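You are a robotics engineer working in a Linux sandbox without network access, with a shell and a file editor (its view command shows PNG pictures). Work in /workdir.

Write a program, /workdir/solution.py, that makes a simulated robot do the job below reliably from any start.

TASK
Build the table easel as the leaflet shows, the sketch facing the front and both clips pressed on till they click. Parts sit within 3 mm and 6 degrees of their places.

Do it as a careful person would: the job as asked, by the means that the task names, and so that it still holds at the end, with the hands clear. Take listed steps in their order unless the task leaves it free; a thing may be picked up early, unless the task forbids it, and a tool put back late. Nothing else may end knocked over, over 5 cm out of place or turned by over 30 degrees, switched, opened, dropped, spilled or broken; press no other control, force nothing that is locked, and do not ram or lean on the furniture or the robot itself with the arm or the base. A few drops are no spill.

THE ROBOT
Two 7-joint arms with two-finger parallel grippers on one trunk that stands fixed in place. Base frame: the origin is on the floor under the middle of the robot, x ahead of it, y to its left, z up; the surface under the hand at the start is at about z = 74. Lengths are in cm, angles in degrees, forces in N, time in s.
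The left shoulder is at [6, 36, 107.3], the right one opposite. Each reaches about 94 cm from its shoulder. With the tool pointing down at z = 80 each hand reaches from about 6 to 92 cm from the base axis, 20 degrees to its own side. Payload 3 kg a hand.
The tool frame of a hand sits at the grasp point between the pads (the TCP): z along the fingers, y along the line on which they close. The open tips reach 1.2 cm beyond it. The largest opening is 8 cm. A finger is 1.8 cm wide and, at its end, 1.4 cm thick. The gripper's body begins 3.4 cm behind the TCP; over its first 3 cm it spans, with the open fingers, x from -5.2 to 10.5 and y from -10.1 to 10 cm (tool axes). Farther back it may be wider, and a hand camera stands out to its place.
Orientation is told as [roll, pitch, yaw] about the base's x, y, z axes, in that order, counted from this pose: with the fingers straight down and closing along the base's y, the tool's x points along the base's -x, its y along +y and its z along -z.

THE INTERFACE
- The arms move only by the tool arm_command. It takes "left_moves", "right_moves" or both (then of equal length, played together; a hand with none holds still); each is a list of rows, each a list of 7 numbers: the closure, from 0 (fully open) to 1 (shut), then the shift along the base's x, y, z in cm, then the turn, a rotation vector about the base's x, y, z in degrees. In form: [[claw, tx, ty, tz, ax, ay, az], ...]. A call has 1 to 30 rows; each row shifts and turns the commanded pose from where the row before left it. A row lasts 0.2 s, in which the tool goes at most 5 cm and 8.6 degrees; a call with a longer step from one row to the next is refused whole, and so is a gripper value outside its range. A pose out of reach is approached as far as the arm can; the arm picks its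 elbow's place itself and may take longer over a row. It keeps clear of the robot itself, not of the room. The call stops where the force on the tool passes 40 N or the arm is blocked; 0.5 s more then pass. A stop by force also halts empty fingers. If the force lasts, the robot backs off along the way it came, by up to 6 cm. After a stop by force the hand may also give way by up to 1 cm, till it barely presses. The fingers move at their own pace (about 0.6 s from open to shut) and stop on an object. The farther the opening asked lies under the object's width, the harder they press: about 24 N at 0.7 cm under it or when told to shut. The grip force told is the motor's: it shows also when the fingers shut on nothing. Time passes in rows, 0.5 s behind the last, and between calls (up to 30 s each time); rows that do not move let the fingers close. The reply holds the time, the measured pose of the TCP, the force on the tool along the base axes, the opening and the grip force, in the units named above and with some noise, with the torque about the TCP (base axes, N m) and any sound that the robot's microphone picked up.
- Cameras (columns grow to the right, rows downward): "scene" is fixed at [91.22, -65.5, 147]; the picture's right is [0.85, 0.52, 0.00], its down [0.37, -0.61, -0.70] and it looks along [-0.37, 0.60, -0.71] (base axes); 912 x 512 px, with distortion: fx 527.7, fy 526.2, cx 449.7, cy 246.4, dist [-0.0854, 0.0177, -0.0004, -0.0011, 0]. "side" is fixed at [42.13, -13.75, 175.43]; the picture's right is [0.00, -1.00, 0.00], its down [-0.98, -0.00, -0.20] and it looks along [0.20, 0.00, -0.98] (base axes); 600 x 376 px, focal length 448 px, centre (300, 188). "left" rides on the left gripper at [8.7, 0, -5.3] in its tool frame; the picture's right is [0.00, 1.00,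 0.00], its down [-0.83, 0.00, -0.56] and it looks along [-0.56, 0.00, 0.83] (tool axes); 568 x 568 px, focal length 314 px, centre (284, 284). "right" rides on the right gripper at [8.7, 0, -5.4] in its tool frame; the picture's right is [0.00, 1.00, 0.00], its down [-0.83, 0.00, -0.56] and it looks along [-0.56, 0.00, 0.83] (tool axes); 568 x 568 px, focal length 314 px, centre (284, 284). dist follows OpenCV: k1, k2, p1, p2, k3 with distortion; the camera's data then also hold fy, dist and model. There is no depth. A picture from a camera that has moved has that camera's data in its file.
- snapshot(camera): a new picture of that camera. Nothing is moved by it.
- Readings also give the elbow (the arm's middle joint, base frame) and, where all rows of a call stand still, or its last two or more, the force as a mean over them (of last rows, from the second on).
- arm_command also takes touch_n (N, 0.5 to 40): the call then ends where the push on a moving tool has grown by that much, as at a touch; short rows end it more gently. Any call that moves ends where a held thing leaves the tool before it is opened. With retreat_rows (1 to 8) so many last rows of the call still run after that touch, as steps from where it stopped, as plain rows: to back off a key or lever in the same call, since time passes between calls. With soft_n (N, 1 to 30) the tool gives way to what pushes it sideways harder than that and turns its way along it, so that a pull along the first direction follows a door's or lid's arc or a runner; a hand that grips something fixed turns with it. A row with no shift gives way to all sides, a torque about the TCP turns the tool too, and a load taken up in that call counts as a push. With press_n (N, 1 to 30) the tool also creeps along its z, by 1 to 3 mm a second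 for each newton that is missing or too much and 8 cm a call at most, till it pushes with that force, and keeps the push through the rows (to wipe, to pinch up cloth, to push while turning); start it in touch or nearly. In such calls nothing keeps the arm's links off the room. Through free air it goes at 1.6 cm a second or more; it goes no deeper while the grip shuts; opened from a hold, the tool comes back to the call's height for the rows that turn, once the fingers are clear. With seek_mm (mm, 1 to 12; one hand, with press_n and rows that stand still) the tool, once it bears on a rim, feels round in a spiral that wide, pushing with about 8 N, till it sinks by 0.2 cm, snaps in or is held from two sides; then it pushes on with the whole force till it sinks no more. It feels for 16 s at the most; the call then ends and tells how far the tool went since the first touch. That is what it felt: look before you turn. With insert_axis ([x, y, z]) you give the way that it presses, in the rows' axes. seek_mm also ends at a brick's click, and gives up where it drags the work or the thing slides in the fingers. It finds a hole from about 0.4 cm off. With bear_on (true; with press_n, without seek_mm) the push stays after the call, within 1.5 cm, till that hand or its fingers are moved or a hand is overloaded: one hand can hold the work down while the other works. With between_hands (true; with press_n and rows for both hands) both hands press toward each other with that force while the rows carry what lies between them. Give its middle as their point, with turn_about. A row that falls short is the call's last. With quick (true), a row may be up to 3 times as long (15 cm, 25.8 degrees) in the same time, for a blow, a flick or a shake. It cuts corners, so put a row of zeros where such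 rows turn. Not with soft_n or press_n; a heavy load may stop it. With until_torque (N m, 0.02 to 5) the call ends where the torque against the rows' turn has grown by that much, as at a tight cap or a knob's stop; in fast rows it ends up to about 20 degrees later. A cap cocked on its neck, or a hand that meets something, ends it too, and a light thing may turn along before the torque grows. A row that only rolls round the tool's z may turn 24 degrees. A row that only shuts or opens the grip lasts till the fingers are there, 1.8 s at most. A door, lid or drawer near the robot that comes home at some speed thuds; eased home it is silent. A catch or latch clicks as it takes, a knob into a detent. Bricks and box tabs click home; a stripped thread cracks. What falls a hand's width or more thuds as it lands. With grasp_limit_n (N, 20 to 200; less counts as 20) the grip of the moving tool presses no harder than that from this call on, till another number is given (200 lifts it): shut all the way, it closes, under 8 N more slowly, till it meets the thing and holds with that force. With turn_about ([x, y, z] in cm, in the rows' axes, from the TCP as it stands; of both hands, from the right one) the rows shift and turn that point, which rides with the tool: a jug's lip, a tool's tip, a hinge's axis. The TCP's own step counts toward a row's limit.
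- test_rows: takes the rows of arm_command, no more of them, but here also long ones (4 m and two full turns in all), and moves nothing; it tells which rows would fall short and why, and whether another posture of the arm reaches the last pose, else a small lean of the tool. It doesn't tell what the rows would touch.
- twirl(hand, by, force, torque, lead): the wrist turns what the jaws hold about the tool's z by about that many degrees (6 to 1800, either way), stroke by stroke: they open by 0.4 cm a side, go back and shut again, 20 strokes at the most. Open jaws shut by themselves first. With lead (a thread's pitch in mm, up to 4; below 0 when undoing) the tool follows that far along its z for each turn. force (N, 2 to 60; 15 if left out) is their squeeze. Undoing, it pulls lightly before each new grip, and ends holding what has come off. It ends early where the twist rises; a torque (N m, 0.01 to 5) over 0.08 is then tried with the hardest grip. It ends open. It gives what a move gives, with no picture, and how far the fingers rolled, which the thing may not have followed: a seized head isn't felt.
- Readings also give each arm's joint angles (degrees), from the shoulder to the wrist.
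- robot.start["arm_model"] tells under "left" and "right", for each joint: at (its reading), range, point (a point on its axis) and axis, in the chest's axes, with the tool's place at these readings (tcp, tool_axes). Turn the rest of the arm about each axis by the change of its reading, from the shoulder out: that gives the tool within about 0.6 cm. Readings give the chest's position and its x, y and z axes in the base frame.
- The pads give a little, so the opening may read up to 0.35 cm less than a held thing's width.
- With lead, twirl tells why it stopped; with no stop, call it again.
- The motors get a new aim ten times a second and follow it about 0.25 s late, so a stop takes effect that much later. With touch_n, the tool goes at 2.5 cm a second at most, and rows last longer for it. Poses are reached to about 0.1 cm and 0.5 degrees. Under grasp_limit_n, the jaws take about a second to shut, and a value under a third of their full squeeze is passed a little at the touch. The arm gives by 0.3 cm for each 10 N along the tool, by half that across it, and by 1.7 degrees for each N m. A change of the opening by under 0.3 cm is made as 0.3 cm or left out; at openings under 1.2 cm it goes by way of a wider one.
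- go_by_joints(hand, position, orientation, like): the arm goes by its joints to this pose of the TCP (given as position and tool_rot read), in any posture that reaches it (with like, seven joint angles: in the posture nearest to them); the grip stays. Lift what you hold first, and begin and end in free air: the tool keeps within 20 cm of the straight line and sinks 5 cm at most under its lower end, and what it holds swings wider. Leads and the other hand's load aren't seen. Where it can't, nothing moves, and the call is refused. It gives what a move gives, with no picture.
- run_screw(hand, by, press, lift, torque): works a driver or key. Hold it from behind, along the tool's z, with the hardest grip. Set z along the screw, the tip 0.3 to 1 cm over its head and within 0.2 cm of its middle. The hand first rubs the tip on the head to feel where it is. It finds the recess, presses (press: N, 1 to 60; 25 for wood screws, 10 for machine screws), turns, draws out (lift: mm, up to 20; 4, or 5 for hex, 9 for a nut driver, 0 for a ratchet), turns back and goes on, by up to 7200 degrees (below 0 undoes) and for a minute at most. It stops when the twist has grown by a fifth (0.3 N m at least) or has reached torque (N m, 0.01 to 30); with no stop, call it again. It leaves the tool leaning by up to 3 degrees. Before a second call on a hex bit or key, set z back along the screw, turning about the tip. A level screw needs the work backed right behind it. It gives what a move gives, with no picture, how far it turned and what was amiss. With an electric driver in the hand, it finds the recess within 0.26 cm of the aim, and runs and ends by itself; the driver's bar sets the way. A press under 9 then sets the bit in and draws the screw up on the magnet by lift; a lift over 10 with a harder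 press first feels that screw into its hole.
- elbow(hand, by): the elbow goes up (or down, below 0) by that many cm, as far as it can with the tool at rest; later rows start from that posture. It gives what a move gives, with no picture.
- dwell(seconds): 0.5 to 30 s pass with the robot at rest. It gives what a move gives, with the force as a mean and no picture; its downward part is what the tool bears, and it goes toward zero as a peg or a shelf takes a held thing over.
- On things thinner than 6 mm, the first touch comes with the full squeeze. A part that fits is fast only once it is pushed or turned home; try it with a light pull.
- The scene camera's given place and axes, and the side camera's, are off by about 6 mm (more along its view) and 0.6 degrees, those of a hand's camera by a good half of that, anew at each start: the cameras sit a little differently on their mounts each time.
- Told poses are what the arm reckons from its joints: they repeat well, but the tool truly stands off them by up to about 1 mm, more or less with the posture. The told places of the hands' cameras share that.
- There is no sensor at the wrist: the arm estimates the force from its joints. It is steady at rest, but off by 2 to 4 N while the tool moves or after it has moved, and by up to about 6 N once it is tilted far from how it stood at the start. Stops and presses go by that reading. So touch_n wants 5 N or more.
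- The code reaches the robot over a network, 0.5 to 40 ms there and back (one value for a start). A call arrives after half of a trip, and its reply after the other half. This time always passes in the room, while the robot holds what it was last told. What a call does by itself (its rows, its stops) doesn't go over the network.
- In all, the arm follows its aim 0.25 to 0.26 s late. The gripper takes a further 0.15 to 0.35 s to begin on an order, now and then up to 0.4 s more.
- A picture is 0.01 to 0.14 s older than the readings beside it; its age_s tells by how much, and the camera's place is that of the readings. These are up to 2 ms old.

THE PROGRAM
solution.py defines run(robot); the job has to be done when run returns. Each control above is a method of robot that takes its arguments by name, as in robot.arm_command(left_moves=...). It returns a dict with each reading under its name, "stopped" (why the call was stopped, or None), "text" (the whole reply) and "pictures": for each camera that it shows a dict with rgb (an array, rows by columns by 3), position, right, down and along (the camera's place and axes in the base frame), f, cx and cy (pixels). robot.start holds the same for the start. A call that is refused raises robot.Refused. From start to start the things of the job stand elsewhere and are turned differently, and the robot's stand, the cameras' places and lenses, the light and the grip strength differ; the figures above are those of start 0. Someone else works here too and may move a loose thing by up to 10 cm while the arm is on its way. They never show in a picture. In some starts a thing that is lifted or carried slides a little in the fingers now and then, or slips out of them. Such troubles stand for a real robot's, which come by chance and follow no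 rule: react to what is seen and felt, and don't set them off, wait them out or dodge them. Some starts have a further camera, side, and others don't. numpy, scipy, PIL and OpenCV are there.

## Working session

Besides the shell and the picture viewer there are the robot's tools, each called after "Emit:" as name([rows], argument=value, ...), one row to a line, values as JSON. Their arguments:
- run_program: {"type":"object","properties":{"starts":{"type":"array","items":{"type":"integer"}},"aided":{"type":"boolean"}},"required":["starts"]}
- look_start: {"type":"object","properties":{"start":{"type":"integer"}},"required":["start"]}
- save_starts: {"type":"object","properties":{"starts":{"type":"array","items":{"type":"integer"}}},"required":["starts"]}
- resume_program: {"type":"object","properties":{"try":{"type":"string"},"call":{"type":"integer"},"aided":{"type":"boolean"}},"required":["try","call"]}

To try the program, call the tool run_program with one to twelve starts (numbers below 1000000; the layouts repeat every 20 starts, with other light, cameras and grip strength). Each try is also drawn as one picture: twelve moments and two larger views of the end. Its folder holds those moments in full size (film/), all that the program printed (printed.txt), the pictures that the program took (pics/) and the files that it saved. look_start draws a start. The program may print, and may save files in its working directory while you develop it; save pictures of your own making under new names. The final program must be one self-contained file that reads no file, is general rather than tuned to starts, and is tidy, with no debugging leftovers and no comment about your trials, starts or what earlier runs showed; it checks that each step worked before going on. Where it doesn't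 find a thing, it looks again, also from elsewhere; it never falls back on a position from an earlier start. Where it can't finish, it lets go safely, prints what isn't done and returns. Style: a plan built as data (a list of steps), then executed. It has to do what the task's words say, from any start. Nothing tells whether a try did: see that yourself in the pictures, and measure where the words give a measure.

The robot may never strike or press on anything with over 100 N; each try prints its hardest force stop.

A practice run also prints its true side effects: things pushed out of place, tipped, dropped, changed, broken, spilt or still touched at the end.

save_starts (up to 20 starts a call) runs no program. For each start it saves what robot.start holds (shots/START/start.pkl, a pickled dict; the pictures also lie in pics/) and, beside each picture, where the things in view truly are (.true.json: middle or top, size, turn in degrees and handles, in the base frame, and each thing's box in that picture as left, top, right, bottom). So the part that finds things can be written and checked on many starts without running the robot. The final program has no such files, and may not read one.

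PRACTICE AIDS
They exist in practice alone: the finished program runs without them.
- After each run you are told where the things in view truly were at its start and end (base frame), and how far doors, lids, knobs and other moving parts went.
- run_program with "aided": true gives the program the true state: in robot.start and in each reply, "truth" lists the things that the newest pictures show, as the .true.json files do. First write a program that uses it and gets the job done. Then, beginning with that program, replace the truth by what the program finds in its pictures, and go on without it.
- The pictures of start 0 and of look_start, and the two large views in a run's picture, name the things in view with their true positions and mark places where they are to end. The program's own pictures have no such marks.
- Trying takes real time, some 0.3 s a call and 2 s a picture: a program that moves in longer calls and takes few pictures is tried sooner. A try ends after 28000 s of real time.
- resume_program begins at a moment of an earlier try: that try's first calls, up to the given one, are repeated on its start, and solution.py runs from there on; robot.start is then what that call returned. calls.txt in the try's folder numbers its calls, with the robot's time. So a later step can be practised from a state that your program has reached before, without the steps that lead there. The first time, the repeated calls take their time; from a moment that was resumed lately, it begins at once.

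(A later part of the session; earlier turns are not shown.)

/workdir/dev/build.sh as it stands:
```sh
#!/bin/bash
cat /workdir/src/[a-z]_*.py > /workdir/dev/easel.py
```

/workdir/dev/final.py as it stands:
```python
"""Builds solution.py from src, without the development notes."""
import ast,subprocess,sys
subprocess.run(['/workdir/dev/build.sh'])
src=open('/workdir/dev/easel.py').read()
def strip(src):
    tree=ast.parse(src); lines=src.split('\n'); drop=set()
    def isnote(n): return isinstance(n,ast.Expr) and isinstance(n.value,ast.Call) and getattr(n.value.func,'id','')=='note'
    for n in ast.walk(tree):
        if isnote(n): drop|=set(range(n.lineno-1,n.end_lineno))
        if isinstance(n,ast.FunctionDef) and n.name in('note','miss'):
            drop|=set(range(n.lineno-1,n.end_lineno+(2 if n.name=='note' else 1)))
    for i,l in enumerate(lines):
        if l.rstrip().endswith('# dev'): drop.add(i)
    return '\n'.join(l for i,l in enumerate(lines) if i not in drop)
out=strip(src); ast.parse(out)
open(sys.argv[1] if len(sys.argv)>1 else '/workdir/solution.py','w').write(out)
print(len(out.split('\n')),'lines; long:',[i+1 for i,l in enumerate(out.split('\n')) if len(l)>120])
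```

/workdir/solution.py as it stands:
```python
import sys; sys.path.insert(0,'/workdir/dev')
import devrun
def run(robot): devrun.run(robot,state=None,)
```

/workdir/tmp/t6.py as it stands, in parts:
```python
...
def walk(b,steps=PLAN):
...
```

```bash
cd /workdir; cat > tmp/dead.py <<'EOF'
import ast,collections,sys
src=open(sys.argv[1]).read(); tree=ast.parse(src)
uses=collections.Counter()
for n in ast.walk(tree):
    if isinstance(n,ast.Name) and isinstance(n.ctx,ast.Load): uses[n.id]+=1
    if isinstance(n,ast.Attribute) and isinstance(n.ctx,ast.Load): uses['.'+n.attr]+=1
for n in tree.body:
    if isinstance(n,(ast.FunctionDef,ast.ClassDef)) and not uses[n.name]: print('unused',n.name)
    if isinstance(n,ast.ClassDef):
        for m in n.body:
            if isinstance(m,ast.FunctionDef) and not uses['.'+m.name] and m.name!='__init__': print('unused method',n.name,m.name)
    if isinstance(n,ast.Assign):
        for x in ast.walk(n.targets[0]):
            if isinstance(x,ast.Name) and not uses[x.id]: print('unused const',x.id)
    if isinstance(n,(ast.Import,ast.ImportFrom)):
        for a in n.names:
            if not uses[a.asname or a.name]: print('unused import',a.name)
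for n in ast.walk(tree):
    if isinstance(n,ast.Attribute) and isinstance(n.ctx,ast.Store) and not uses['.'+n.attr]: print('unused attr',n.attr,n.lineno)
    if isinstance(n,ast.FunctionDef):
        st={x.id for x in ast.walk(n) if isinstance(x,ast.Name) and isinstance(x.ctx,ast.Store)}|{a.arg for a in n.args.args}
        ld={x.id for x in ast.walk(n) if isinstance(x,ast.Name) and isinstance(x.ctx,ast.Load)}
        if st-ld-{'_','self'}: print('unused local',n.name,st-ld-{'_','self'})
EOF
python3 tmp/dead.py tmp/final_try.py; grep -n "open(\|truth\|note(\|# dev\|pickle\|start [0-9]" tmp/final_try.py; tail -32 tmp/final_try.py
```

```text
unused method Fit twists
unused method Hand force
unused run
unused local cover {'sums'}
unused local cost {'hand', 'grip'}
2089:            found = self.into_the_open(thing, source)
2119:                    yield from ((thing, source, move) for _, move in self.into_the_open(thing, source))
2159:        yield self.into_the_open(thing, source)
2165:    def into_the_open(self, thing, source):
2175:        found = self.into_the_open(thing, self.source_of(thing))
    Step(2, "right side", SIDE, pose((3.5, 0, 0.8)), SOCKET_RIMS),
    Step(3, "low rail", RAIL, pose((-2.5, 4.8, 2.6)), RAIL_RIMS, (-6, 6)),
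    Step(4, "top rail", RAIL, pose((-2.5, 2.2, 13.0)), RAIL_RIMS, (-6, 6)),
    Step(5, "ledge", LEDGE, pose((-2.5, -3.95, 3.8)), [Rim(0.6, (0.08, 0.08))], (-6, 6)),
    Step(6, "board", BOARD, BOARD_SEAT, [Rim(0.7, (0, 0.1))], entry=pose((0, -0.04, 0), turn(X, 0.7))),
    Step(7, "left clip", CLIP, BOARD_SEAT @ pose((-5.5, 0, 13.52)), CLIP_RIMS, out=LEAN @ Z, press=(18, 30)),
    Step(7, "right clip", CLIP, BOARD_SEAT @ pose((5.5, 0, 13.52)), CLIP_RIMS, out=LEAN @ Z, press=(18, 30)),
    Step(8, "cup", CUP, pose((9.2, 3.0, 0.8)), SOCKET_RIMS),
]
MOST_MOVES, MOST_DEAD_ENDS = 14, 4


def run(robot):
    builder, moves = Builder(robot), Counter()

    def attempt(work, *arguments):
        try:
            work(*arguments)
        except Trouble as trouble:
            print(f"Looking again, because {trouble}.")
            with contextlib.suppress(Trouble):
                builder.recover(trouble)

    attempt(builder.survey)
    while builder.undone() and moves[builder.undone()[0].name] < MOST_MOVES and builder.dead_ends < MOST_DEAD_ENDS:
        moves[builder.undone()[0].name] += 1
        attempt(builder.advance, builder.next_step())
        if not builder.undone():
            attempt(builder.review)
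    builder.finish()
    left = ", ".join(step.name for step in builder.undone())
    print(f"Not done: {left}." if left else "The easel is built.")
```

```bash
cd /workdir; python3 - <<'EOF'
p='dev/final.py'; s=open(p).read()
s=s.replace("n.name in('note','miss')","n.name in('note','miss','twists','force')").replace("drop|=set(range(n.lineno-1,n.end_lineno+(2 if","drop|=set(range(n.lineno-1-len(n.decorator_list),n.end_lineno+(2 if")
open(p,'w').write(s)
EOF
python3 dev/final.py; python3 tmp/dead.py solution.py; grep -n "def posture" -A8 solution.py; grep -n "return rows" -A6 solution.py | head -12; python3 -c "import solution"; cp solution.py tmp/final_057.py; cp -r src tmp/src_v15
```

```text
2564 lines; long: []
unused run
unused local cover {'sums'}
unused local cost {'grip', 'hand'}
1032:    def posture(self):
1033-        return np.array(self.readings[self.name + "_joint angles"])
1034-
1035-    def call(self, control, **arguments):
1036-        try:
1037-            reply = getattr(self.robot, control)(**arguments)
1038-        except self.robot.Refused as refusal:
1039-            raise Trouble(f"the robot refused a call: {refusal}") from refusal
1040-        self.readings.update(reply)
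549:        return rows
550-
551-    def step(self, change):
552-        for key, unknown in self.unknowns.items():
553-            unknown.twist = unknown.twist + change[self.columns[key]]
554-
555-    def settle(self, data, change, widths):
--
1049:        return rows
1050-
1051-    def can_follow(self, path):
1052-        """Asks the robot whether its joints and its other arm allow this path."""
```

Emit:
run_program(starts=[240,241,242,243,244,245,246,247,248,249,250,253])

```text
start 240: the program ran to its end; ended at 698 s after 579 calls; force stops 0; side effects: none; picture: runs/057_start240/film.png
truly, at the start (base frame, cm): easel base middle [58.1, -7.2, 75.0], turned -90.0 degrees; easel side middle [69.9, 24.7, 82.1], turned -85.0 degrees; easel side middle [70.6, 16.7, 82.1], turned -85.0 degrees; cross rail middle [46.0, 14.6, 75.4], turned -108.0 degrees; cross rail middle [65.1, 7.4, 75.4], turned 6.0 degrees; pencil ledge middle [46.8, -13.2, 75.1], turned 94.0 degrees; drawing board middle [72.6, -37.2, 82.2], turned -98.0 degrees; stump cup middle [53.0, -28.1, 77.0], turned 114.0 degrees; board clip middle [66.1, -32.3, 77.9], turned -98.0 degrees; board clip middle [64.9, -40.2, 77.9], turned -98.0 degrees; slotted rack middle [65.3, 20.2, 74.9], turned -85.0 degrees; board holder middle [68.7, -36.7, 76.0], turned -98.0 degrees; brown mailer left inner wall middle [54.6, -56.6, 74.1], turned to 0.0 degrees (shut 90.0, open 0.0); brown mailer left wall top middle [54.6, -59.5, 74.1], turned to 0.0 degrees (shut 90.0, open 0.0); eraser pack middle [72.0, -52.0, 74.9], turned -83.0 degrees; brown mailer left front ear middle [46.2, -62.9, 74.1], turned to -0.0 degrees (shut 90.0, open 0.0)
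truly, at the end (base frame, cm): easel base middle [58.1, -7.2, 75.0], turned -90.0 degrees; easel side middle [58.1, 1.3, 82.3], turned -90.0 degrees; easel side middle [58.0, -10.7, 82.3], turned -90.0 degrees; cross rail middle [62.9, -4.8, 78.0], turned -90.0 degrees; cross rail middle [60.3, -4.8, 88.4], turned 90.0 degrees; pencil ledge middle [54.0, -4.7, 78.9], turned -90.0 degrees; drawing board middle [57.4, -4.8, 86.8], turned -90.0 degrees; stump cup middle [61.1, -16.4, 77.8], turned 89.0 degrees; board clip middle [59.9, 0.7, 93.5], turned -90.0 degrees; board clip middle [59.8, -10.3, 93.5], turned -90.0 degrees
truly, parts that move: brown mailer left inner wall turns from 90 (shut) to 0 (open) degrees: 0 at the start, 0 to 0 on the way, 0 at the end; brown mailer left wall top turns from 90 (shut) to 0 (open) degrees: 0 at the start, 0 to 0 on the way, 0 at the end; brown mailer left front ear turns from 90 (shut) to 0 (open) degrees: -0 at the start, -0 to -0 on the way, -0 at the end; brown mailer left outer wall turns from 90 (shut) to 0 (open) degrees: -0 at the start, -0 to -0 on the way, -0 at the end; brown mailer front wall turns from 90 (shut) to 0 (open) degrees: 0 at the start, 0 to 0 on the way, 0 at the end; brown mailer left back ear turns from 90 (shut) to 0 (open) degrees: 0 at the start, 0 to 0 on the way, 0 at the end; brown mailer left lid wing turns from 90 (shut) to 0 (open) degrees: 0 at the start, 0 to 0 on the way, 0 at the end; brown mailer lid turns from 90 (shut) to 0 (open) degrees: -0 at the start, -0 to -0 on the way, -0 at the end
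The easel is built.

start 241: the program ran to its end; ended at 574 s after 455 calls; force stops 0; side effects: none; picture: runs/057_start241/film.png
truly, at the start (base frame, cm): easel base middle [56.3, 0.6, 75.0], turned -90.0 degrees; easel side middle [57.5, 28.5, 82.1], turned -90.0 degrees; easel side middle [57.5, 20.5, 82.1], turned -90.0 degrees; cross rail middle [37.1, 21.6, 75.4], turned 85.0 degrees; cross rail middle [69.5, 25.5, 75.4], turned -86.0 degrees; pencil ledge middle [39.9, -0.1, 75.1], turned 124.0 degrees; drawing board middle [67.6, -26.3, 82.2], turned -83.0 degrees; stump cup middle [48.7, -21.3, 77.0], turned -60.0 degrees; board clip middle [60.0, -23.2, 77.9], turned -83.0 degrees; board clip middle [60.9, -31.1, 77.9], turned -83.0 degrees; slotted rack middle [52.5, 24.5, 74.9], turned -90.0 degrees; board holder middle [63.6, -26.8, 76.0], turned -83.0 degrees; easel leaflet middle [83.1, 1.1, 87.3], turned -93.0 degrees; eraser pack middle [62.0, -47.0, 74.9], turned -83.0 degrees; brown mailer left inner wall middle [44.6, -51.6, 74.1], turned to 0.0 degrees (shut 90.0, open 0.0)
truly, at the end (base frame, cm): easel base middle [56.3, 0.6, 75.0], turned -90.0 degrees; easel side middle [56.1, 9.1, 82.3], turned -90.0 degrees; easel side middle [56.3, -2.9, 82.3], turned -90.0 degrees; cross rail middle [58.4, 3.1, 88.4], turned 90.0 degrees; cross rail middle [61.0, 3.1, 78.0], turned -89.0 degrees; pencil ledge middle [52.2, 3.0, 78.9], turned -90.0 degrees; drawing board middle [55.6, 3.1, 86.8], turned -89.0 degrees; stump cup middle [59.4, -8.5, 77.8], turned -90.0 degrees; board clip middle [57.9, 8.6, 93.5], turned -89.0 degrees; board clip middle [58.0, -2.4, 93.5], turned -90.0 degrees; slotted rack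 middle [52.5, 24.5, 74.9], turned -90.0 degrees; board holder middle [63.4, -26.8, 76.0], turned -83.0 degrees
truly, parts that move: brown mailer left inner wall turns from 90 (shut) to 0 (open) degrees: 0 at the start, 0 to 0 on the way, 0 at the end; brown mailer left front ear turns from 90 (shut) to 0 (open) degrees: -0 at the start, -0 to -0 on the way, -0 at the end; brown mailer left wall top turns from 90 (shut) to 0 (open) degrees: 0 at the start, 0 to 0 on the way, 0 at the end; brown mailer left outer wall turns from 90 (shut) to 0 (open) degrees: -0 at the start, -0 to -0 on the way, -0 at the end; brown mailer front wall turns from 90 (shut) to 0 (open) degrees: 0 at the start, 0 to 0 on the way, 0 at the end; brown mailer left lid wing turns from 90 (shut) to 0 (open) degrees: 0 at the start, 0 to 0 on the way, 0 at the end; brown mailer left back ear turns from 90 (shut) to 0 (open) degrees: 0 at the start, 0 to 0 on the way, 0 at the end
The easel is built.

start 242: the program ran to its end; ended at 570 s after 453 calls; force stops 0; side effects: none; picture: runs/057_start242/film.png
truly, at the start (base frame, cm): easel base middle [67.9, 4.7, 75.0], turned -92.0 degrees; easel side middle [60.1, 34.2, 82.1], turned -94.0 degrees; easel side middle [59.6, 26.2, 82.1], turned -94.0 degrees; cross rail middle [43.4, 9.0, 75.4], turned -47.0 degrees; cross rail middle [54.1, 2.9, 75.4], turned -94.0 degrees; pencil ledge middle [45.7, -24.9, 75.1], turned -33.0 degrees; drawing board middle [67.4, -23.0, 82.2], turned -89.0 degrees; stump cup middle [86.6, -20.9, 77.0], turned -7.0 degrees; board clip middle [60.2, -19.1, 77.9], turned -89.0 degrees; board clip middle [60.3, -27.1, 77.9], turned -89.0 degrees; slotted rack middle [54.9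, 30.5, 74.9], turned -94.0 degrees; board holder middle [63.4, -23.0, 76.0], turned -89.0 degrees; eraser pack middle [67.0, -42.0, 74.9], turned -83.0 degrees; easel leaflet middle [90.6, 13.5, 87.3], turned -94.0 degrees; brown mailer left inner wall middle [49.6, -46.6, 74.1], turned to 0.0 degrees (shut 90.0, open 0.0)
truly, at the end (base frame, cm): easel base middle [67.9, 4.7, 75.0], turned -92.0 degrees; easel side middle [68.1, 13.2, 82.3], turned -92.0 degrees; easel side middle [67.7, 1.2, 82.3], turned -92.0 degrees; cross rail middle [70.1, 7.1, 88.4], turned -92.0 degrees; cross rail middle [72.8, 7.1, 78.0], turned -92.0 degrees; pencil ledge middle [63.9, 7.3, 78.9], turned -92.0 degrees; drawing board middle [67.3, 7.2, 86.8], turned -92.0 degrees; stump cup middle [70.6, -4.6, 77.8], turned 88.0 degrees; board clip middle [69.9, 12.7, 93.5], turned -92.0 degrees; board clip middle [69.6, 1.7, 93.5], turned -92.0 degrees; slotted rack middle [54.9, 30.5, 74.9], turned -94.0 degrees; board holder middle [63.5, -23.0, 76.0], turned -89.0 degrees; brown mailer left inner wall middle [49.6, -46.6, 74.1], turned to 0.0 degrees (shut 90.0, open 0.0)
truly, parts that move: brown mailer left inner wall turns from 90 (shut) to 0 (open) degrees: 0 at the start, 0 to 0 on the way, 0 at the end; brown mailer left wall top turns from 90 (shut) to 0 (open) degrees: 0 at the start, 0 to 0 on the way, 0 at the end; brown mailer left front ear turns from 90 (shut) to 0 (open) degrees: -0 at the start, -0 to -0 on the way, -0 at the end; brown mailer front wall turns from 90 (shut) to 0 (open) degrees: 0 at the start, 0 to 0 on the way, 0 at the end; brown mailer left outer wall turns from 90 (shut) to 0 (open) degrees: -0 at the start, -0 to -0 on the way, -0 at the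 end; brown mailer left lid wing turns from 90 (shut) to 0 (open) degrees: 0 at the start, 0 to 0 on the way, 0 at the end; brown mailer left back ear turns from 90 (shut) to 0 (open) degrees: 0 at the start, 0 to 0 on the way, 0 at the end
The easel is built.

start 243: the program ran to its end; ended at 693 s after 511 calls; force stops 0; side effects: none; picture: runs/057_start243/film.png
truly, at the start (base frame, cm): easel base middle [65.5, 0.0, 75.0], turned -90.0 degrees; easel side middle [74.5, 26.9, 82.1], turned -98.0 degrees; easel side middle [73.4, 19.0, 82.1], turned -98.0 degrees; cross rail middle [50.6, 16.2, 74.4], turned -91.0 degrees; cross rail middle [54.3, 20.9, 74.4], turned 87.0 degrees; pencil ledge middle [61.3, -27.6, 75.1], turned 91.0 degrees; drawing board middle [81.4, -29.4, 82.2], turned -93.0 degrees; stump cup middle [85.9, 1.8, 77.0], turned 13.0 degrees; board clip middle [74.4, -25.1, 77.9], turned -93.0 degrees; board clip middle [74.0, -33.1, 77.9], turned -93.0 degrees; slotted rack middle [69.0, 23.6, 74.9], turned -98.0 degrees; board holder middle [77.4, -29.2, 76.0], turned -93.0 degrees; brown mailer left inner wall middle [59.6, -51.6, 74.1], turned to 0.0 degrees (shut 90.0, open 0.0); brown mailer left wall top middle [59.6, -54.5, 74.1], turned to 0.0 degrees (shut 90.0, open 0.0); brown mailer left front ear middle [51.1, -57.9, 74.1], turned to -0.0 degrees (shut 90.0, open 0.0); brown mailer left outer wall middle [59.6, -57.5, 74.1], turned to -0.0 degrees (shut 90.0, open 0.0)
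truly, at the end (base frame, cm): easel base middle [65.5, 0.0, 75.0], turned -90.0 degrees; easel side middle [65.4, 8.5, 82.3], turned -90.0 degrees; easel side middle [65.4, -3.5, 82.3], turned -90.0 degrees; cross rail middle [70.3, 2.5, 78.0], turned 90.0 degrees; cross rail middle [67.6, 2.5, 88.4], turned -90.0 degrees; pencil ledge middle [61.4, 2.5, 78.9], turned -90.0 degrees; drawing board middle [64.8, 2.5, 86.8], turned -90.0 degrees; stump cup middle [68.6, -9.1, 77.8], turned 90.0 degrees; board clip middle [67.2, 8.0, 93.5], turned -90.0 degrees; board clip middle [67.3, -3.0, 93.5], turned -90.0 degrees
truly, parts that move: brown mailer left inner wall turns from 90 (shut) to 0 (open) degrees: 0 at the start, 0 to 0 on the way, 0 at the end; brown mailer left wall top turns from 90 (shut) to 0 (open) degrees: 0 at the start, 0 to 0 on the way, 0 at the end; brown mailer left front ear turns from 90 (shut) to 0 (open) degrees: -0 at the start, -0 to -0 on the way, -0 at the end; brown mailer left outer wall turns from 90 (shut) to 0 (open) degrees: -0 at the start, -0 to -0 on the way, -0 at the end; brown mailer front wall turns from 90 (shut) to 0 (open) degrees: 0 at the start, 0 to 0 on the way, 0 at the end; brown mailer left back ear turns from 90 (shut) to 0 (open) degrees: 0 at the start, 0 to 0 on the way, 0 at the end; brown mailer tuck flap turns from 90 (shut) to 0 (open) degrees: -0 at the start, -0 to -0 on the way, -0 at the end; brown mailer left lid wing turns from 90 (shut) to 0 (open) degrees: 0 at the start, 0 to 0 on the way, 0 at the end
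The easel is built.

start 244: the program ran to its end; ended at 606 s after 464 calls; force stops 0; side effects: none; picture: runs/057_start244/film.png
truly, at the start (base frame, cm): easel base middle [52.0, 10.3, 75.0], turned 1.0 degrees; easel side middle [60.3, 36.0, 82.1], turned -83.0 degrees; easel side middle [61.3, 28.0, 82.1], turned -83.0 degrees; cross rail middle [39.4, 27.7, 75.4], turned 84.0 degrees; cross rail middle [45.9, 30.1, 76.2], turned -83.0 degrees; pencil ledge middle [43.0, -3.6, 75.1], turned 9.0 degrees; drawing board middle [61.2, -21.7, 82.2], turned -98.0 degrees; stump cup middle [69.2, 7.4, 77.0], turned -131.0 degrees; board clip middle [54.6, -16.8, 77.9], turned -98.0 degrees; board clip middle [53.5, -24.7, 77.9], turned -98.0 degrees; slotted rack middle [55.8, 31.4, 74.9], turned -83.0 degrees; board holder middle [57.2, -21.2, 76.0], turned -98.0 degrees; eraser pack middle [62.0, -37.0, 74.9], turned -83.0 degrees; easel leaflet middle [86.0, 21.0, 87.3], turned -95.0 degrees; brown mailer left inner wall middle [44.6, -41.6, 74.1], turned to 0.0 degrees (shut 90.0, open 0.0)
truly, at the end (base frame, cm): easel base middle [52.0, 10.3, 75.0], turned 1.0 degrees; easel side middle [55.5, 10.4, 82.3], turned 1.0 degrees; easel side middle [43.5, 10.0, 82.3], turned 1.0 degrees; cross rail middle [49.4, 12.4, 88.4], turned 1.0 degrees; cross rail middle [49.4, 15.0, 78.0], turned -178.0 degrees; pencil ledge middle [49.5, 6.2, 78.9], turned 1.0 degrees; drawing board middle [49.5, 9.6, 86.8], turned 1.0 degrees; stump cup middle [61.1, 13.5, 77.8], turned -178.0 degrees; board clip middle [44.0, 11.9, 93.5], turned 1.0 degrees; board clip middle [55.0, 12.1, 93.5], turned 2.0 degrees; slotted rack middle [55.8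, 31.4, 74.9], turned -83.0 degrees; board holder middle [57.2, -21.2, 76.0], turned -98.0 degrees; brown mailer left inner wall middle [44.6, -41.6, 74.1], turned to 0.0 degrees (shut 90.0, open 0.0); brown mailer left wall top middle [44.6, -44.5, 74.1], turned to 0.0 degrees (shut 90.0, open 0.0); eraser pack middle [62.0, -37.0, 74.9], turned -83.0 degrees; brown mailer left outer wall middle [44.6, -47.5, 74.1], turned to -0.0 degrees (shut 90.0, open 0.0)
truly, parts that move: brown mailer left inner wall turns from 90 (shut) to 0 (open) degrees: 0 at the start, 0 to 0 on the way, 0 at the end; brown mailer left wall top turns from 90 (shut) to 0 (open) degrees: 0 at the start, 0 to 0 on the way, 0 at the end; brown mailer left outer wall turns from 90 (shut) to 0 (open) degrees: -0 at the start, -0 to -0 on the way, -0 at the end; brown mailer left lid wing turns from 90 (shut) to 0 (open) degrees: 0 at the start, 0 to 0 on the way, 0 at the end; brown mailer front wall turns from 90 (shut) to 0 (open) degrees: 0 at the start, 0 to 0 on the way, 0 at the end; brown mailer left front ear turns from 90 (shut) to 0 (open) degrees: -0 at the start, -0 to -0 on the way, -0 at the end; brown mailer left back ear turns from 90 (shut) to 0 (open) degrees: 0 at the start, 0 to 0 on the way, 0 at the end
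The easel is built.

start 245: the program ran to its end; ended at 609 s after 477 calls; force stops 0; side effects: none; picture: runs/057_start245/film.png
truly, at the start (base frame, cm): easel base middle [43.6, 7.3, 75.0], turned -90.0 degrees; easel side middle [52.5, 33.5, 82.1], turned -90.0 degrees; easel side middle [52.5, 25.5, 82.1], turned -90.0 degrees; cross rail middle [61.1, 12.1, 75.4], turned -118.0 degrees; cross rail middle [28.6, 28.9, 75.4], turned 82.0 degrees; pencil ledge middle [31.5, 8.0, 75.1], turned -90.0 degrees; drawing board middle [50.1, -22.1, 82.2], turned -115.0 degrees; stump cup middle [30.8, -14.5, 77.0], turned -38.0 degrees; board clip middle [45.3, -15.4, 77.9], turned -115.0 degrees; board clip middle [41.9, -22.7, 77.9], turned -115.0 degrees; slotted rack middle [47.5, 29.5, 74.9], turned -90.0 degrees; board holder middle [46.5, -20.4, 76.0], turned -115.0 degrees; easel leaflet middle [76.9, 7.9, 87.3], turned -90.0 degrees; eraser pack middle [57.0, -42.0, 74.9], turned -83.0 degrees
truly, at the end (base frame, cm): easel base middle [43.5, 7.3, 75.0], turned -90.0 degrees; easel side middle [43.5, 15.8, 82.3], turned -90.0 degrees; easel side middle [43.5, 3.8, 82.3], turned -90.0 degrees; cross rail middle [48.3, 9.8, 78.0], turned 90.0 degrees; cross rail middle [45.7, 9.8, 88.4], turned 90.0 degrees; pencil ledge middle [39.5, 9.8, 78.9], turned -90.0 degrees; drawing board middle [42.9, 9.8, 86.8], turned -90.0 degrees; stump cup middle [46.6, -1.9, 77.8], turned -180.0 degrees; board clip middle [45.3, 15.3, 93.5], turned -90.0 degrees; board clip middle [45.3, 4.3, 93.5], turned -90.0 degrees; slotted rack middle [47.5, 29.5, 74.9], turned -90.0 degrees; board holder middle [46.6, -20.5, 76.0], turned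 -115.0 degrees; eraser pack middle [57.0, -42.0, 74.9], turned -83.0 degrees; brown mailer left inner wall middle [39.6, -46.6, 74.1], turned to 0.0 degrees (shut 90.0, open 0.0)
truly, parts that move: brown mailer left inner wall turns from 90 (shut) to 0 (open) degrees: 0 at the start, 0 to 0 on the way, 0 at the end; brown mailer left wall top turns from 90 (shut) to 0 (open) degrees: 0 at the start, 0 to 0 on the way, 0 at the end; brown mailer left back ear turns from 90 (shut) to 0 (open) degrees: 0 at the start, 0 to 0 on the way, 0 at the end; brown mailer left outer wall turns from 90 (shut) to 0 (open) degrees: -0 at the start, -0 to -0 on the way, -0 at the end; brown mailer left front ear turns from 90 (shut) to 0 (open) degrees: -0 at the start, -0 to -0 on the way, -0 at the end; brown mailer front wall turns from 90 (shut) to 0 (open) degrees: 0 at the start, 0 to 0 on the way, 0 at the end
The easel is built.

start 246: the program ran to its end; ended at 696 s after 506 calls; force stops 0; side effects: none; picture: runs/057_start246/film.png
truly, at the start (base frame, cm): easel base middle [54.5, 10.6, 75.0], turned -83.0 degrees; easel side middle [59.1, 37.6, 82.1], turned -90.0 degrees; easel side middle [59.1, 29.6, 82.1], turned -90.0 degrees; cross rail middle [49.1, 33.7, 76.2], turned -90.0 degrees; cross rail middle [37.1, 32.5, 75.4], turned -87.0 degrees; pencil ledge middle [40.2, 1.3, 75.1], turned -100.0 degrees; drawing board middle [71.3, -15.9, 82.2], turned -102.0 degrees; stump cup middle [67.7, 15.0, 77.0], turned 48.0 degrees; board clip middle [65.0, -10.6, 77.9], turned -102.0 degrees; board clip middle [63.4, -18.4, 77.9], turned -102.0 degrees; slotted rack middle [54.1, 33.6, 74.9], turned -90.0 degrees; board holder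 middle [67.4, -15.1, 76.0], turned -102.0 degrees; eraser pack middle [67.0, -37.0, 74.9], turned -83.0 degrees; brown mailer left inner wall middle [49.6, -41.6, 74.1], turned to 0.0 degrees (shut 90.0, open 0.0); brown mailer left wall top middle [49.6, -44.5, 74.1], turned to 0.0 degrees (shut 90.0, open 0.0); easel leaflet middle [86.4, 20.4, 87.3], turned -82.0 degrees
truly, at the end (base frame, cm): easel base middle [54.4, 10.6, 75.0], turned -83.0 degrees; easel side middle [53.4, 19.0, 82.3], turned -83.0 degrees; easel side middle [54.8, 7.1, 82.3], turned -83.0 degrees; cross rail middle [58.9, 13.6, 78.0], turned 97.0 degrees; cross rail middle [56.3, 13.3, 88.4], turned -83.0 degrees; pencil ledge middle [50.1, 12.6, 78.9], turned -83.0 degrees; drawing board middle [53.5, 13.0, 86.8], turned -83.0 degrees; stump cup middle [58.5, 1.8, 77.8], turned 8.0 degrees; board clip middle [55.3, 18.8, 93.5], turned -83.0 degrees; board clip middle [56.5, 7.9, 93.5], turned -83.0 degrees; slotted rack middle [54.1, 33.6, 74.9], turned -90.0 degrees; brown mailer left inner wall middle [49.6, -41.6, 74.1], turned to 0.0 degrees (shut 90.0, open 0.0); brown mailer left wall top middle [49.6, -44.5, 74.1], turned to 0.0 degrees (shut 90.0, open 0.0)
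truly, parts that move: brown mailer left inner wall turns from 90 (shut) to 0 (open) degrees: 0 at the start, 0 to 0 on the way, 0 at the end; brown mailer left wall top turns from 90 (shut) to 0 (open) degrees: 0 at the start, 0 to 0 on the way, 0 at the end; brown mailer left outer wall turns from 90 (shut) to 0 (open) degrees: -0 at the start, -0 to -0 on the way, -0 at the end; brown mailer left front ear turns from 90 (shut) to 0 (open) degrees: -0 at the start, -0 to -0 on the way, -0 at the end; brown mailer left back ear turns from 90 (shut) to 0 (open) degrees: 0 at the start, 0 to 0 on the way, 0 at the end; brown mailer front wall turns from 90 (shut) to 0 (open) degrees: 0 at the start, 0 to 0 on the way, 0 at the end; brown mailer right front ear turns from 90 (shut) to 0 (open) degrees: -0 at the start, -0 to -0 on the way, -0 at the end
The easel is built.

start 247: the program ran to its end; ended at 657 s after 503 calls; force stops 0; side effects: none; picture: runs/057_start247/film.png
truly, at the start (base frame, cm): easel base middle [49.0, 7.0, 75.0], turned -15.0 degrees; easel side middle [49.7, 34.5, 82.1], turned -91.0 degrees; easel side middle [49.5, 26.5, 82.1], turned -91.0 degrees; cross rail middle [39.6, 30.8, 76.2], turned -91.0 degrees; cross rail middle [27.6, 25.1, 75.4], turned -86.0 degrees; pencil ledge middle [29.3, 5.0, 75.1], turned -91.0 degrees; drawing board middle [57.4, -15.2, 82.2], turned -62.0 degrees; stump cup middle [29.2, -12.8, 77.0], turned 65.0 degrees; board clip middle [49.2, -15.1, 77.9], turned -62.0 degrees; board clip middle [53.0, -22.2, 77.9], turned -62.0 degrees; board holder middle [53.9, -17.1, 76.0], turned -62.0 degrees; slotted rack middle [44.6, 30.7, 74.9], turned -91.0 degrees; eraser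 pack middle [57.0, -42.0, 74.9], turned -83.0 degrees; easel leaflet middle [76.7, 3.6, 87.3], turned -87.0 degrees; brown mailer left inner wall middle [39.6, -46.6, 74.1], turned to 0.0 degrees (shut 90.0, open 0.0); brown mailer left wall top middle [39.6, -49.5, 74.1], turned to 0.0 degrees (shut 90.0, open 0.0)
truly, at the end (base frame, cm): easel base middle [49.0, 7.0, 75.0], turned -15.0 degrees; easel side middle [40.8, 9.2, 82.3], turned -15.0 degrees; easel side middle [52.4, 6.0, 82.3], turned -15.0 degrees; cross rail middle [47.2, 9.7, 88.4], turned -15.0 degrees; cross rail middle [47.9, 12.2, 78.0], turned 165.0 degrees; pencil ledge middle [45.6, 3.7, 78.9], turned -15.0 degrees; drawing board middle [46.5, 7.0, 86.8], turned -15.0 degrees; stump cup middle [58.8, 7.5, 77.8], turned 165.0 degrees; board clip middle [41.8, 10.8, 93.5], turned -15.0 degrees; board clip middle [52.4, 7.9, 93.5], turned 165.0 degrees; slotted rack middle [44.6, 30.7, 74.9], turned -91.0 degrees; board holder middle [53.9, -17.1, 76.0], turned -62.0 degrees; eraser pack middle [57.0, -42.0, 74.9], turned -83.0 degrees; brown mailer left inner wall middle [39.6, -46.6, 74.1], turned to 0.0 degrees (shut 90.0, open 0.0)
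truly, parts that move: brown mailer left inner wall turns from 90 (shut) to 0 (open) degrees: 0 at the start, 0 to 0 on the way, 0 at the end; brown mailer left wall top turns from 90 (shut) to 0 (open) degrees: 0 at the start, 0 to 0 on the way, 0 at the end; brown mailer left back ear turns from 90 (shut) to 0 (open) degrees: 0 at the start, 0 to 0 on the way, 0 at the end; brown mailer left outer wall turns from 90 (shut) to 0 (open) degrees: -0 at the start, -0 to -0 on the way, -0 at the end; brown mailer left front ear turns from 90 (shut) to 0 (open) degrees: -0 at the start, -0 to -0 on the way, -0 at the end; brown mailer front wall turns from 90 (shut) to 0 (open) degrees: 0 at the start, 0 to 0 on the way, 0 at the end; brown mailer left lid wing turns from 90 (shut) to 0 (open) degrees: 0 at the start, 0 to 0 on the way, 0 at the end
The easel is built.

start 248: the program ran to its end; ended at 612 s after 461 calls; force stops 0; side effects: none; picture: runs/057_start248/film.png
truly, at the start (base frame, cm): easel base middle [65.8, 4.4, 75.0], turned 45.0 degrees; easel side middle [76.4, 34.7, 82.1], turned -90.0 degrees; easel side middle [76.4, 26.7, 82.1], turned -90.0 degrees; cross rail middle [53.7, 33.1, 75.4], turned -66.0 degrees; cross rail middle [61.4, 30.6, 76.2], turned -90.0 degrees; pencil ledge middle [47.5, -9.4, 75.1], turned -87.0 degrees; drawing board middle [81.4, -21.1, 82.2], turned -80.0 degrees; stump cup middle [63.3, -33.1, 77.0], turned 39.0 degrees; board clip middle [73.6, -18.4, 77.9], turned -80.0 degrees; board clip middle [75.0, -26.2, 77.9], turned -80.0 degrees; slotted rack middle [71.4, 30.7, 74.9], turned -90.0 degrees; board holder middle [77.5, -21.8, 76.0], turned -80.0 degrees; brown mailer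 left inner wall middle [59.6, -46.6, 74.1], turned to 0.0 degrees (shut 90.0, open 0.0); brown mailer left wall top middle [59.6, -49.5, 74.1], turned to 0.0 degrees (shut 90.0, open 0.0); eraser pack middle [77.0, -42.0, 74.9], turned -83.0 degrees; brown mailer left outer wall middle [59.6, -52.5, 74.1], turned to -0.0 degrees (shut 90.0, open 0.0)
truly, at the end (base frame, cm): easel base middle [65.8, 4.4, 75.0], turned 45.0 degrees; easel side middle [68.3, 6.8, 82.3], turned 45.0 degrees; easel side middle [59.8, -1.7, 82.3], turned 45.0 degrees; cross rail middle [60.7, 5.9, 78.0], turned 45.0 degrees; cross rail middle [62.5, 4.1, 88.4], turned 45.0 degrees; pencil ledge middle [66.9, -0.3, 78.9], turned 45.0 degrees; drawing board middle [64.6, 2.2, 86.8], turned 45.0 degrees; stump cup middle [70.3, 13.0, 77.8], turned -45.0 degrees; board clip middle [66.8, 7.8, 93.5], turned 46.0 degrees; board clip middle [59.0, 0.0, 93.5], turned 45.0 degrees
truly, parts that move: brown mailer left inner wall turns from 90 (shut) to 0 (open) degrees: 0 at the start, 0 to 0 on the way, 0 at the end; brown mailer left wall top turns from 90 (shut) to 0 (open) degrees: 0 at the start, 0 to 0 on the way, 0 at the end; brown mailer left outer wall turns from 90 (shut) to 0 (open) degrees: -0 at the start, -0 to -0 on the way, -0 at the end; brown mailer left front ear turns from 90 (shut) to 0 (open) degrees: -0 at the start, -0 to -0 on the way, -0 at the end; brown mailer front wall turns from 90 (shut) to 0 (open) degrees: 0 at the start, 0 to 0 on the way, 0 at the end; brown mailer left back ear turns from 90 (shut) to 0 (open) degrees: 0 at the start, 0 to 0 on the way, 0 at the end; brown mailer left lid wing turns from 90 (shut) to 0 (open) degrees: 0 at the start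, 0 to 0 on the way, 0 at the end
The easel is built.

start 249: the program ran to its end; ended at 639 s after 492 calls; force stops 0; side effects: none; picture: runs/057_start249/film.png
truly, at the start (base frame, cm): easel base middle [53.2, -5.1, 75.0], turned -39.0 degrees; easel side middle [58.1, 22.9, 82.1], turned -93.0 degrees; easel side middle [57.7, 15.0, 82.1], turned -93.0 degrees; cross rail middle [71.5, 10.4, 75.4], turned -105.0 degrees; cross rail middle [42.9, 19.6, 76.2], turned -93.0 degrees; pencil ledge middle [34.1, 3.0, 75.1], turned -79.0 degrees; drawing board middle [63.6, -35.1, 82.2], turned -124.0 degrees; stump cup middle [34.4, -11.6, 77.0], turned -107.0 degrees; board clip middle [59.8, -27.8, 77.9], turned -124.0 degrees; board clip middle [55.4, -34.4, 77.9], turned -124.0 degrees; slotted rack middle [52.9, 19.2, 74.9], turned -93.0 degrees; easel leaflet middle [86.5, 2.0, 87.3], turned -93.0 degrees; board holder middle [60.2, -32.9, 76.0], turned -124.0 degrees
truly, at the end (base frame, cm): easel base middle [53.2, -5.1, 75.0], turned -39.0 degrees; easel side middle [46.6, 0.3, 82.3], turned -39.0 degrees; easel side middle [55.9, -7.4, 82.3], turned -39.0 degrees; cross rail middle [52.7, -1.9, 88.4], turned 141.0 degrees; cross rail middle [54.3, 0.1, 78.0], turned 141.0 degrees; pencil ledge middle [48.7, -6.6, 78.9], turned -39.0 degrees; drawing board middle [50.9, -4.0, 86.8], turned -39.0 degrees; stump cup middle [62.3, -8.6, 77.8], turned -129.0 degrees; board clip middle [48.2, 1.3, 93.5], turned -39.0 degrees; board clip middle [56.7, -5.6, 93.5], turned -40.0 degrees; slotted rack middle [52.9, 19.2, 74.9], turned -93.0 degrees; board holder middle [60.4, -33.0, 76.0], turned -124.0 degrees
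truly, parts that move: brown mailer left front ear turns from 90 (shut) to 0 (open) degrees: -0 at the start, -0 to -0 on the way, -0 at the end; brown mailer left inner wall turns from 90 (shut) to 0 (open) degrees: 0 at the start, 0 to 0 on the way, 0 at the end; brown mailer left wall top turns from 90 (shut) to 0 (open) degrees: 0 at the start, 0 to 0 on the way, 0 at the end; brown mailer left outer wall turns from 90 (shut) to 0 (open) degrees: -0 at the start, -0 to -0 on the way, -0 at the end; brown mailer left back ear turns from 90 (shut) to 0 (open) degrees: 0 at the start, 0 to 0 on the way, 0 at the end; brown mailer left lid wing turns from 90 (shut) to 0 (open) degrees: 0 at the start, 0 to 0 on the way, 0 at the end; brown mailer front wall turns from 90 (shut) to 0 (open) degrees: 0 at the start, 0 to 0 on the way, 0 at the end
The easel is built.

start 250: the program ran to its end; ended at 703 s after 520 calls; force stops 0; side effects: none; picture: runs/057_start250/film.png
truly, at the start (base frame, cm): easel base middle [49.1, 10.0, 75.0], turned 114.0 degrees; easel side middle [54.2, 38.7, 82.1], turned -90.0 degrees; easel side middle [54.3, 30.7, 82.1], turned -90.0 degrees; cross rail middle [29.2, 22.0, 75.4], turned 71.0 degrees; cross rail middle [39.3, 34.5, 76.2], turned -90.0 degrees; pencil ledge middle [32.5, 2.5, 75.1], turned -92.0 degrees; drawing board middle [47.7, -19.5, 82.2], turned -91.0 degrees; stump cup middle [33.4, -11.1, 77.0], turned 67.0 degrees; board clip middle [40.6, -15.3, 77.9], turned -91.0 degrees; board clip middle [40.4, -23.3, 77.9], turned -91.0 degrees; slotted rack middle [49.3, 34.6, 74.9], turned -90.0 degrees; board holder middle [43.7, -19.4, 76.0], turned -91.0 degrees; easel leaflet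 middle [75.4, -1.9, 87.3], turned -83.0 degrees; eraser pack middle [57.0, -37.0, 74.9], turned -83.0 degrees
truly, at the end (base frame, cm): easel base middle [49.1, 10.0, 75.0], turned 114.0 degrees; easel side middle [47.8, 13.2, 82.3], turned 114.0 degrees; easel side middle [52.6, 2.2, 82.3], turned 114.0 degrees; cross rail middle [45.8, 5.8, 78.0], turned 113.0 degrees; cross rail middle [48.2, 6.8, 88.4], turned 114.0 degrees; pencil ledge middle [53.9, 9.3, 78.9], turned 114.0 degrees; drawing board middle [50.7, 8.0, 86.8], turned 114.0 degrees; stump cup middle [42.7, 17.2, 77.8], turned -155.0 degrees; board clip middle [46.3, 12.0, 93.5], turned -66.0 degrees; board clip middle [50.7, 2.0, 93.5], turned 114.0 degrees; board holder middle [43.7, -19.4, 76.0], turned -91.0 degrees; slotted rack middle [49.3, 34.6, 74.9], turned -90.0 degrees; eraser pack middle [57.0, -37.0, 74.9], turned -83.0 degrees; brown mailer left inner wall middle [39.6, -41.6, 74.1], turned to 0.0 degrees (shut 90.0, open 0.0); brown mailer left wall top middle [39.6, -44.5, 74.1], turned to 0.0 degrees (shut 90.0, open 0.0); brown mailer left outer wall middle [39.6, -47.5, 74.1], turned to -0.0 degrees (shut 90.0, open 0.0)
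truly, parts that move: brown mailer left inner wall turns from 90 (shut) to 0 (open) degrees: 0 at the start, 0 to 0 on the way, 0 at the end; brown mailer left wall top turns from 90 (shut) to 0 (open) degrees: 0 at the start, 0 to 0 on the way, 0 at the end; brown mailer left back ear turns from 90 (shut) to 0 (open) degrees: 0 at the start, 0 to 0 on the way, 0 at the end; brown mailer left lid wing turns from 90 (shut) to 0 (open) degrees: 0 at the start, 0 to 0 on the way, 0 at the end; brown mailer front wall turns from 90 (shut) to 0 (open) degrees: 0 at the start, 0 to 0 on the way, 0 at the end; brown mailer left outer wall turns from 90 (shut) to 0 (open) degrees: -0 at the start, -0 to -0 on the way, -0 at the end; brown mailer left front ear turns from 90 (shut) to 0 (open) degrees: -0 at the start, -0 to -0 on the way, -0 at the end; brown mailer back wall turns from 90 (shut) to 0 (open) degrees: -0 at the start, -0 to -0 on the way, -0 at the end
The easel is built.

start 253: the program ran to its end; ended at 652 s after 477 calls; force stops 0; side effects: none; picture: runs/057_start253/film.png
truly, at the start (base frame, cm): easel base middle [52.0, -8.5, 75.0], turned 78.0 degrees; easel side middle [59.1, 19.8, 82.1], turned -88.0 degrees; easel side middle [59.4, 11.8, 82.1], turned -88.0 degrees; cross rail middle [49.3, 15.5, 76.2], turned -88.0 degrees; cross rail middle [35.7, 16.6, 75.4], turned 114.0 degrees; pencil ledge middle [36.7, -17.5, 75.1], turned -95.0 degrees; drawing board middle [59.6, -35.2, 82.2], turned -57.0 degrees; stump cup middle [40.5, -41.2, 77.0], turned 50.0 degrees; board clip middle [51.4, -35.8, 77.9], turned -57.0 degrees; board clip middle [55.8, -42.5, 77.9], turned -57.0 degrees; board holder middle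 [56.3, -37.4, 76.0], turned -57.0 degrees; slotted rack middle [54.3, 15.7, 74.9], turned -88.0 degrees; easel leaflet middle [80.9, -20.0, 87.3], turned -98.0 degrees; eraser pack middle [62.0, -57.0, 74.9], turned -83.0 degrees; brown mailer left inner wall middle [44.6, -61.6, 74.1], turned to 0.0 degrees (shut 90.0, open 0.0); brown mailer left wall top middle [44.6, -64.5, 74.1], turned to 0.0 degrees (shut 90.0, open 0.0)
truly, at the end (base frame, cm): easel base middle [52.1, -8.5, 75.0], turned 78.0 degrees; easel side middle [52.8, -5.1, 82.3], turned 78.0 degrees; easel side middle [50.3, -16.9, 82.3], turned 78.0 degrees; cross rail middle [49.4, -10.5, 88.4], turned -102.0 degrees; cross rail middle [46.9, -9.9, 78.0], turned 78.0 degrees; pencil ledge middle [55.5, -11.9, 78.9], turned 78.0 degrees; drawing board middle [52.2, -11.1, 86.8], turned 78.0 degrees; stump cup middle [51.1, 1.1, 77.8], turned -12.0 degrees; board clip middle [50.9, -5.3, 93.5], turned 78.0 degrees; board clip middle [48.7, -16.0, 93.5], turned -102.0 degrees; slotted rack middle [54.3, 15.7, 74.9], turned -88.0 degrees; board holder middle [56.3, -37.4, 76.0], turned -57.0 degrees
truly, parts that move: brown mailer left inner wall turns from 90 (shut) to 0 (open) degrees: 0 at the start, 0 to 0 on the way, 0 at the end; brown mailer left wall top turns from 90 (shut) to 0 (open) degrees: 0 at the start, 0 to 0 on the way, 0 at the end; brown mailer left front ear turns from 90 (shut) to 0 (open) degrees: -0 at the start, -0 to -0 on the way, -0 at the end; brown mailer left outer wall turns from 90 (shut) to 0 (open) degrees: -0 at the start, -0 to -0 on the way, -0 at the end; brown mailer left back ear turns from 90 (shut) to 0 (open) degrees: 0 at the start, 0 to 0 on the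 way, 0 at the end
The easel is built.
```

```bash
cd /workdir; cmp solution.py tmp/final_057.py && echo same; ls runs | grep 057; ls runs/057_start240; for d in runs/057_start*; do echo "== $d"; cat $d/printed.txt | cut -c1-200 | head -20; wc -l $d/calls.txt; grep -ci -E "slip|left the tool|thud|leaves" $d/calls.txt; done
```

```text
same
057_start240
057_start241
057_start242
057_start243
057_start244
057_start245
057_start246
057_start247
057_start248
057_start249
057_start250
057_start253
calls.txt
film
film.png
pics
printed.txt
solution.py
== runs/057_start240
The easel is built.
579 runs/057_start240/calls.txt
0
== runs/057_start241
The easel is built.
455 runs/057_start241/calls.txt
0
== runs/057_start242
The easel is built.
453 runs/057_start242/calls.txt
0
== runs/057_start243
The easel is built.
511 runs/057_start243/calls.txt
0
== runs/057_start244
The easel is built.
464 runs/057_start244/calls.txt
0
== runs/057_start245
The easel is built.
477 runs/057_start245/calls.txt
0
== runs/057_start246
The easel is built.
506 runs/057_start246/calls.txt
0
== runs/057_start247
The easel is built.
503 runs/057_start247/calls.txt
0
== runs/057_start248
The easel is built.
461 runs/057_start248/calls.txt
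0
== runs/057_start249
The easel is built.
492 runs/057_start249/calls.txt
0
== runs/057_start250
The easel is built.
520 runs/057_start250/calls.txt
0
== runs/057_start253
The easel is built.
477 runs/057_start253/calls.txt
0
```

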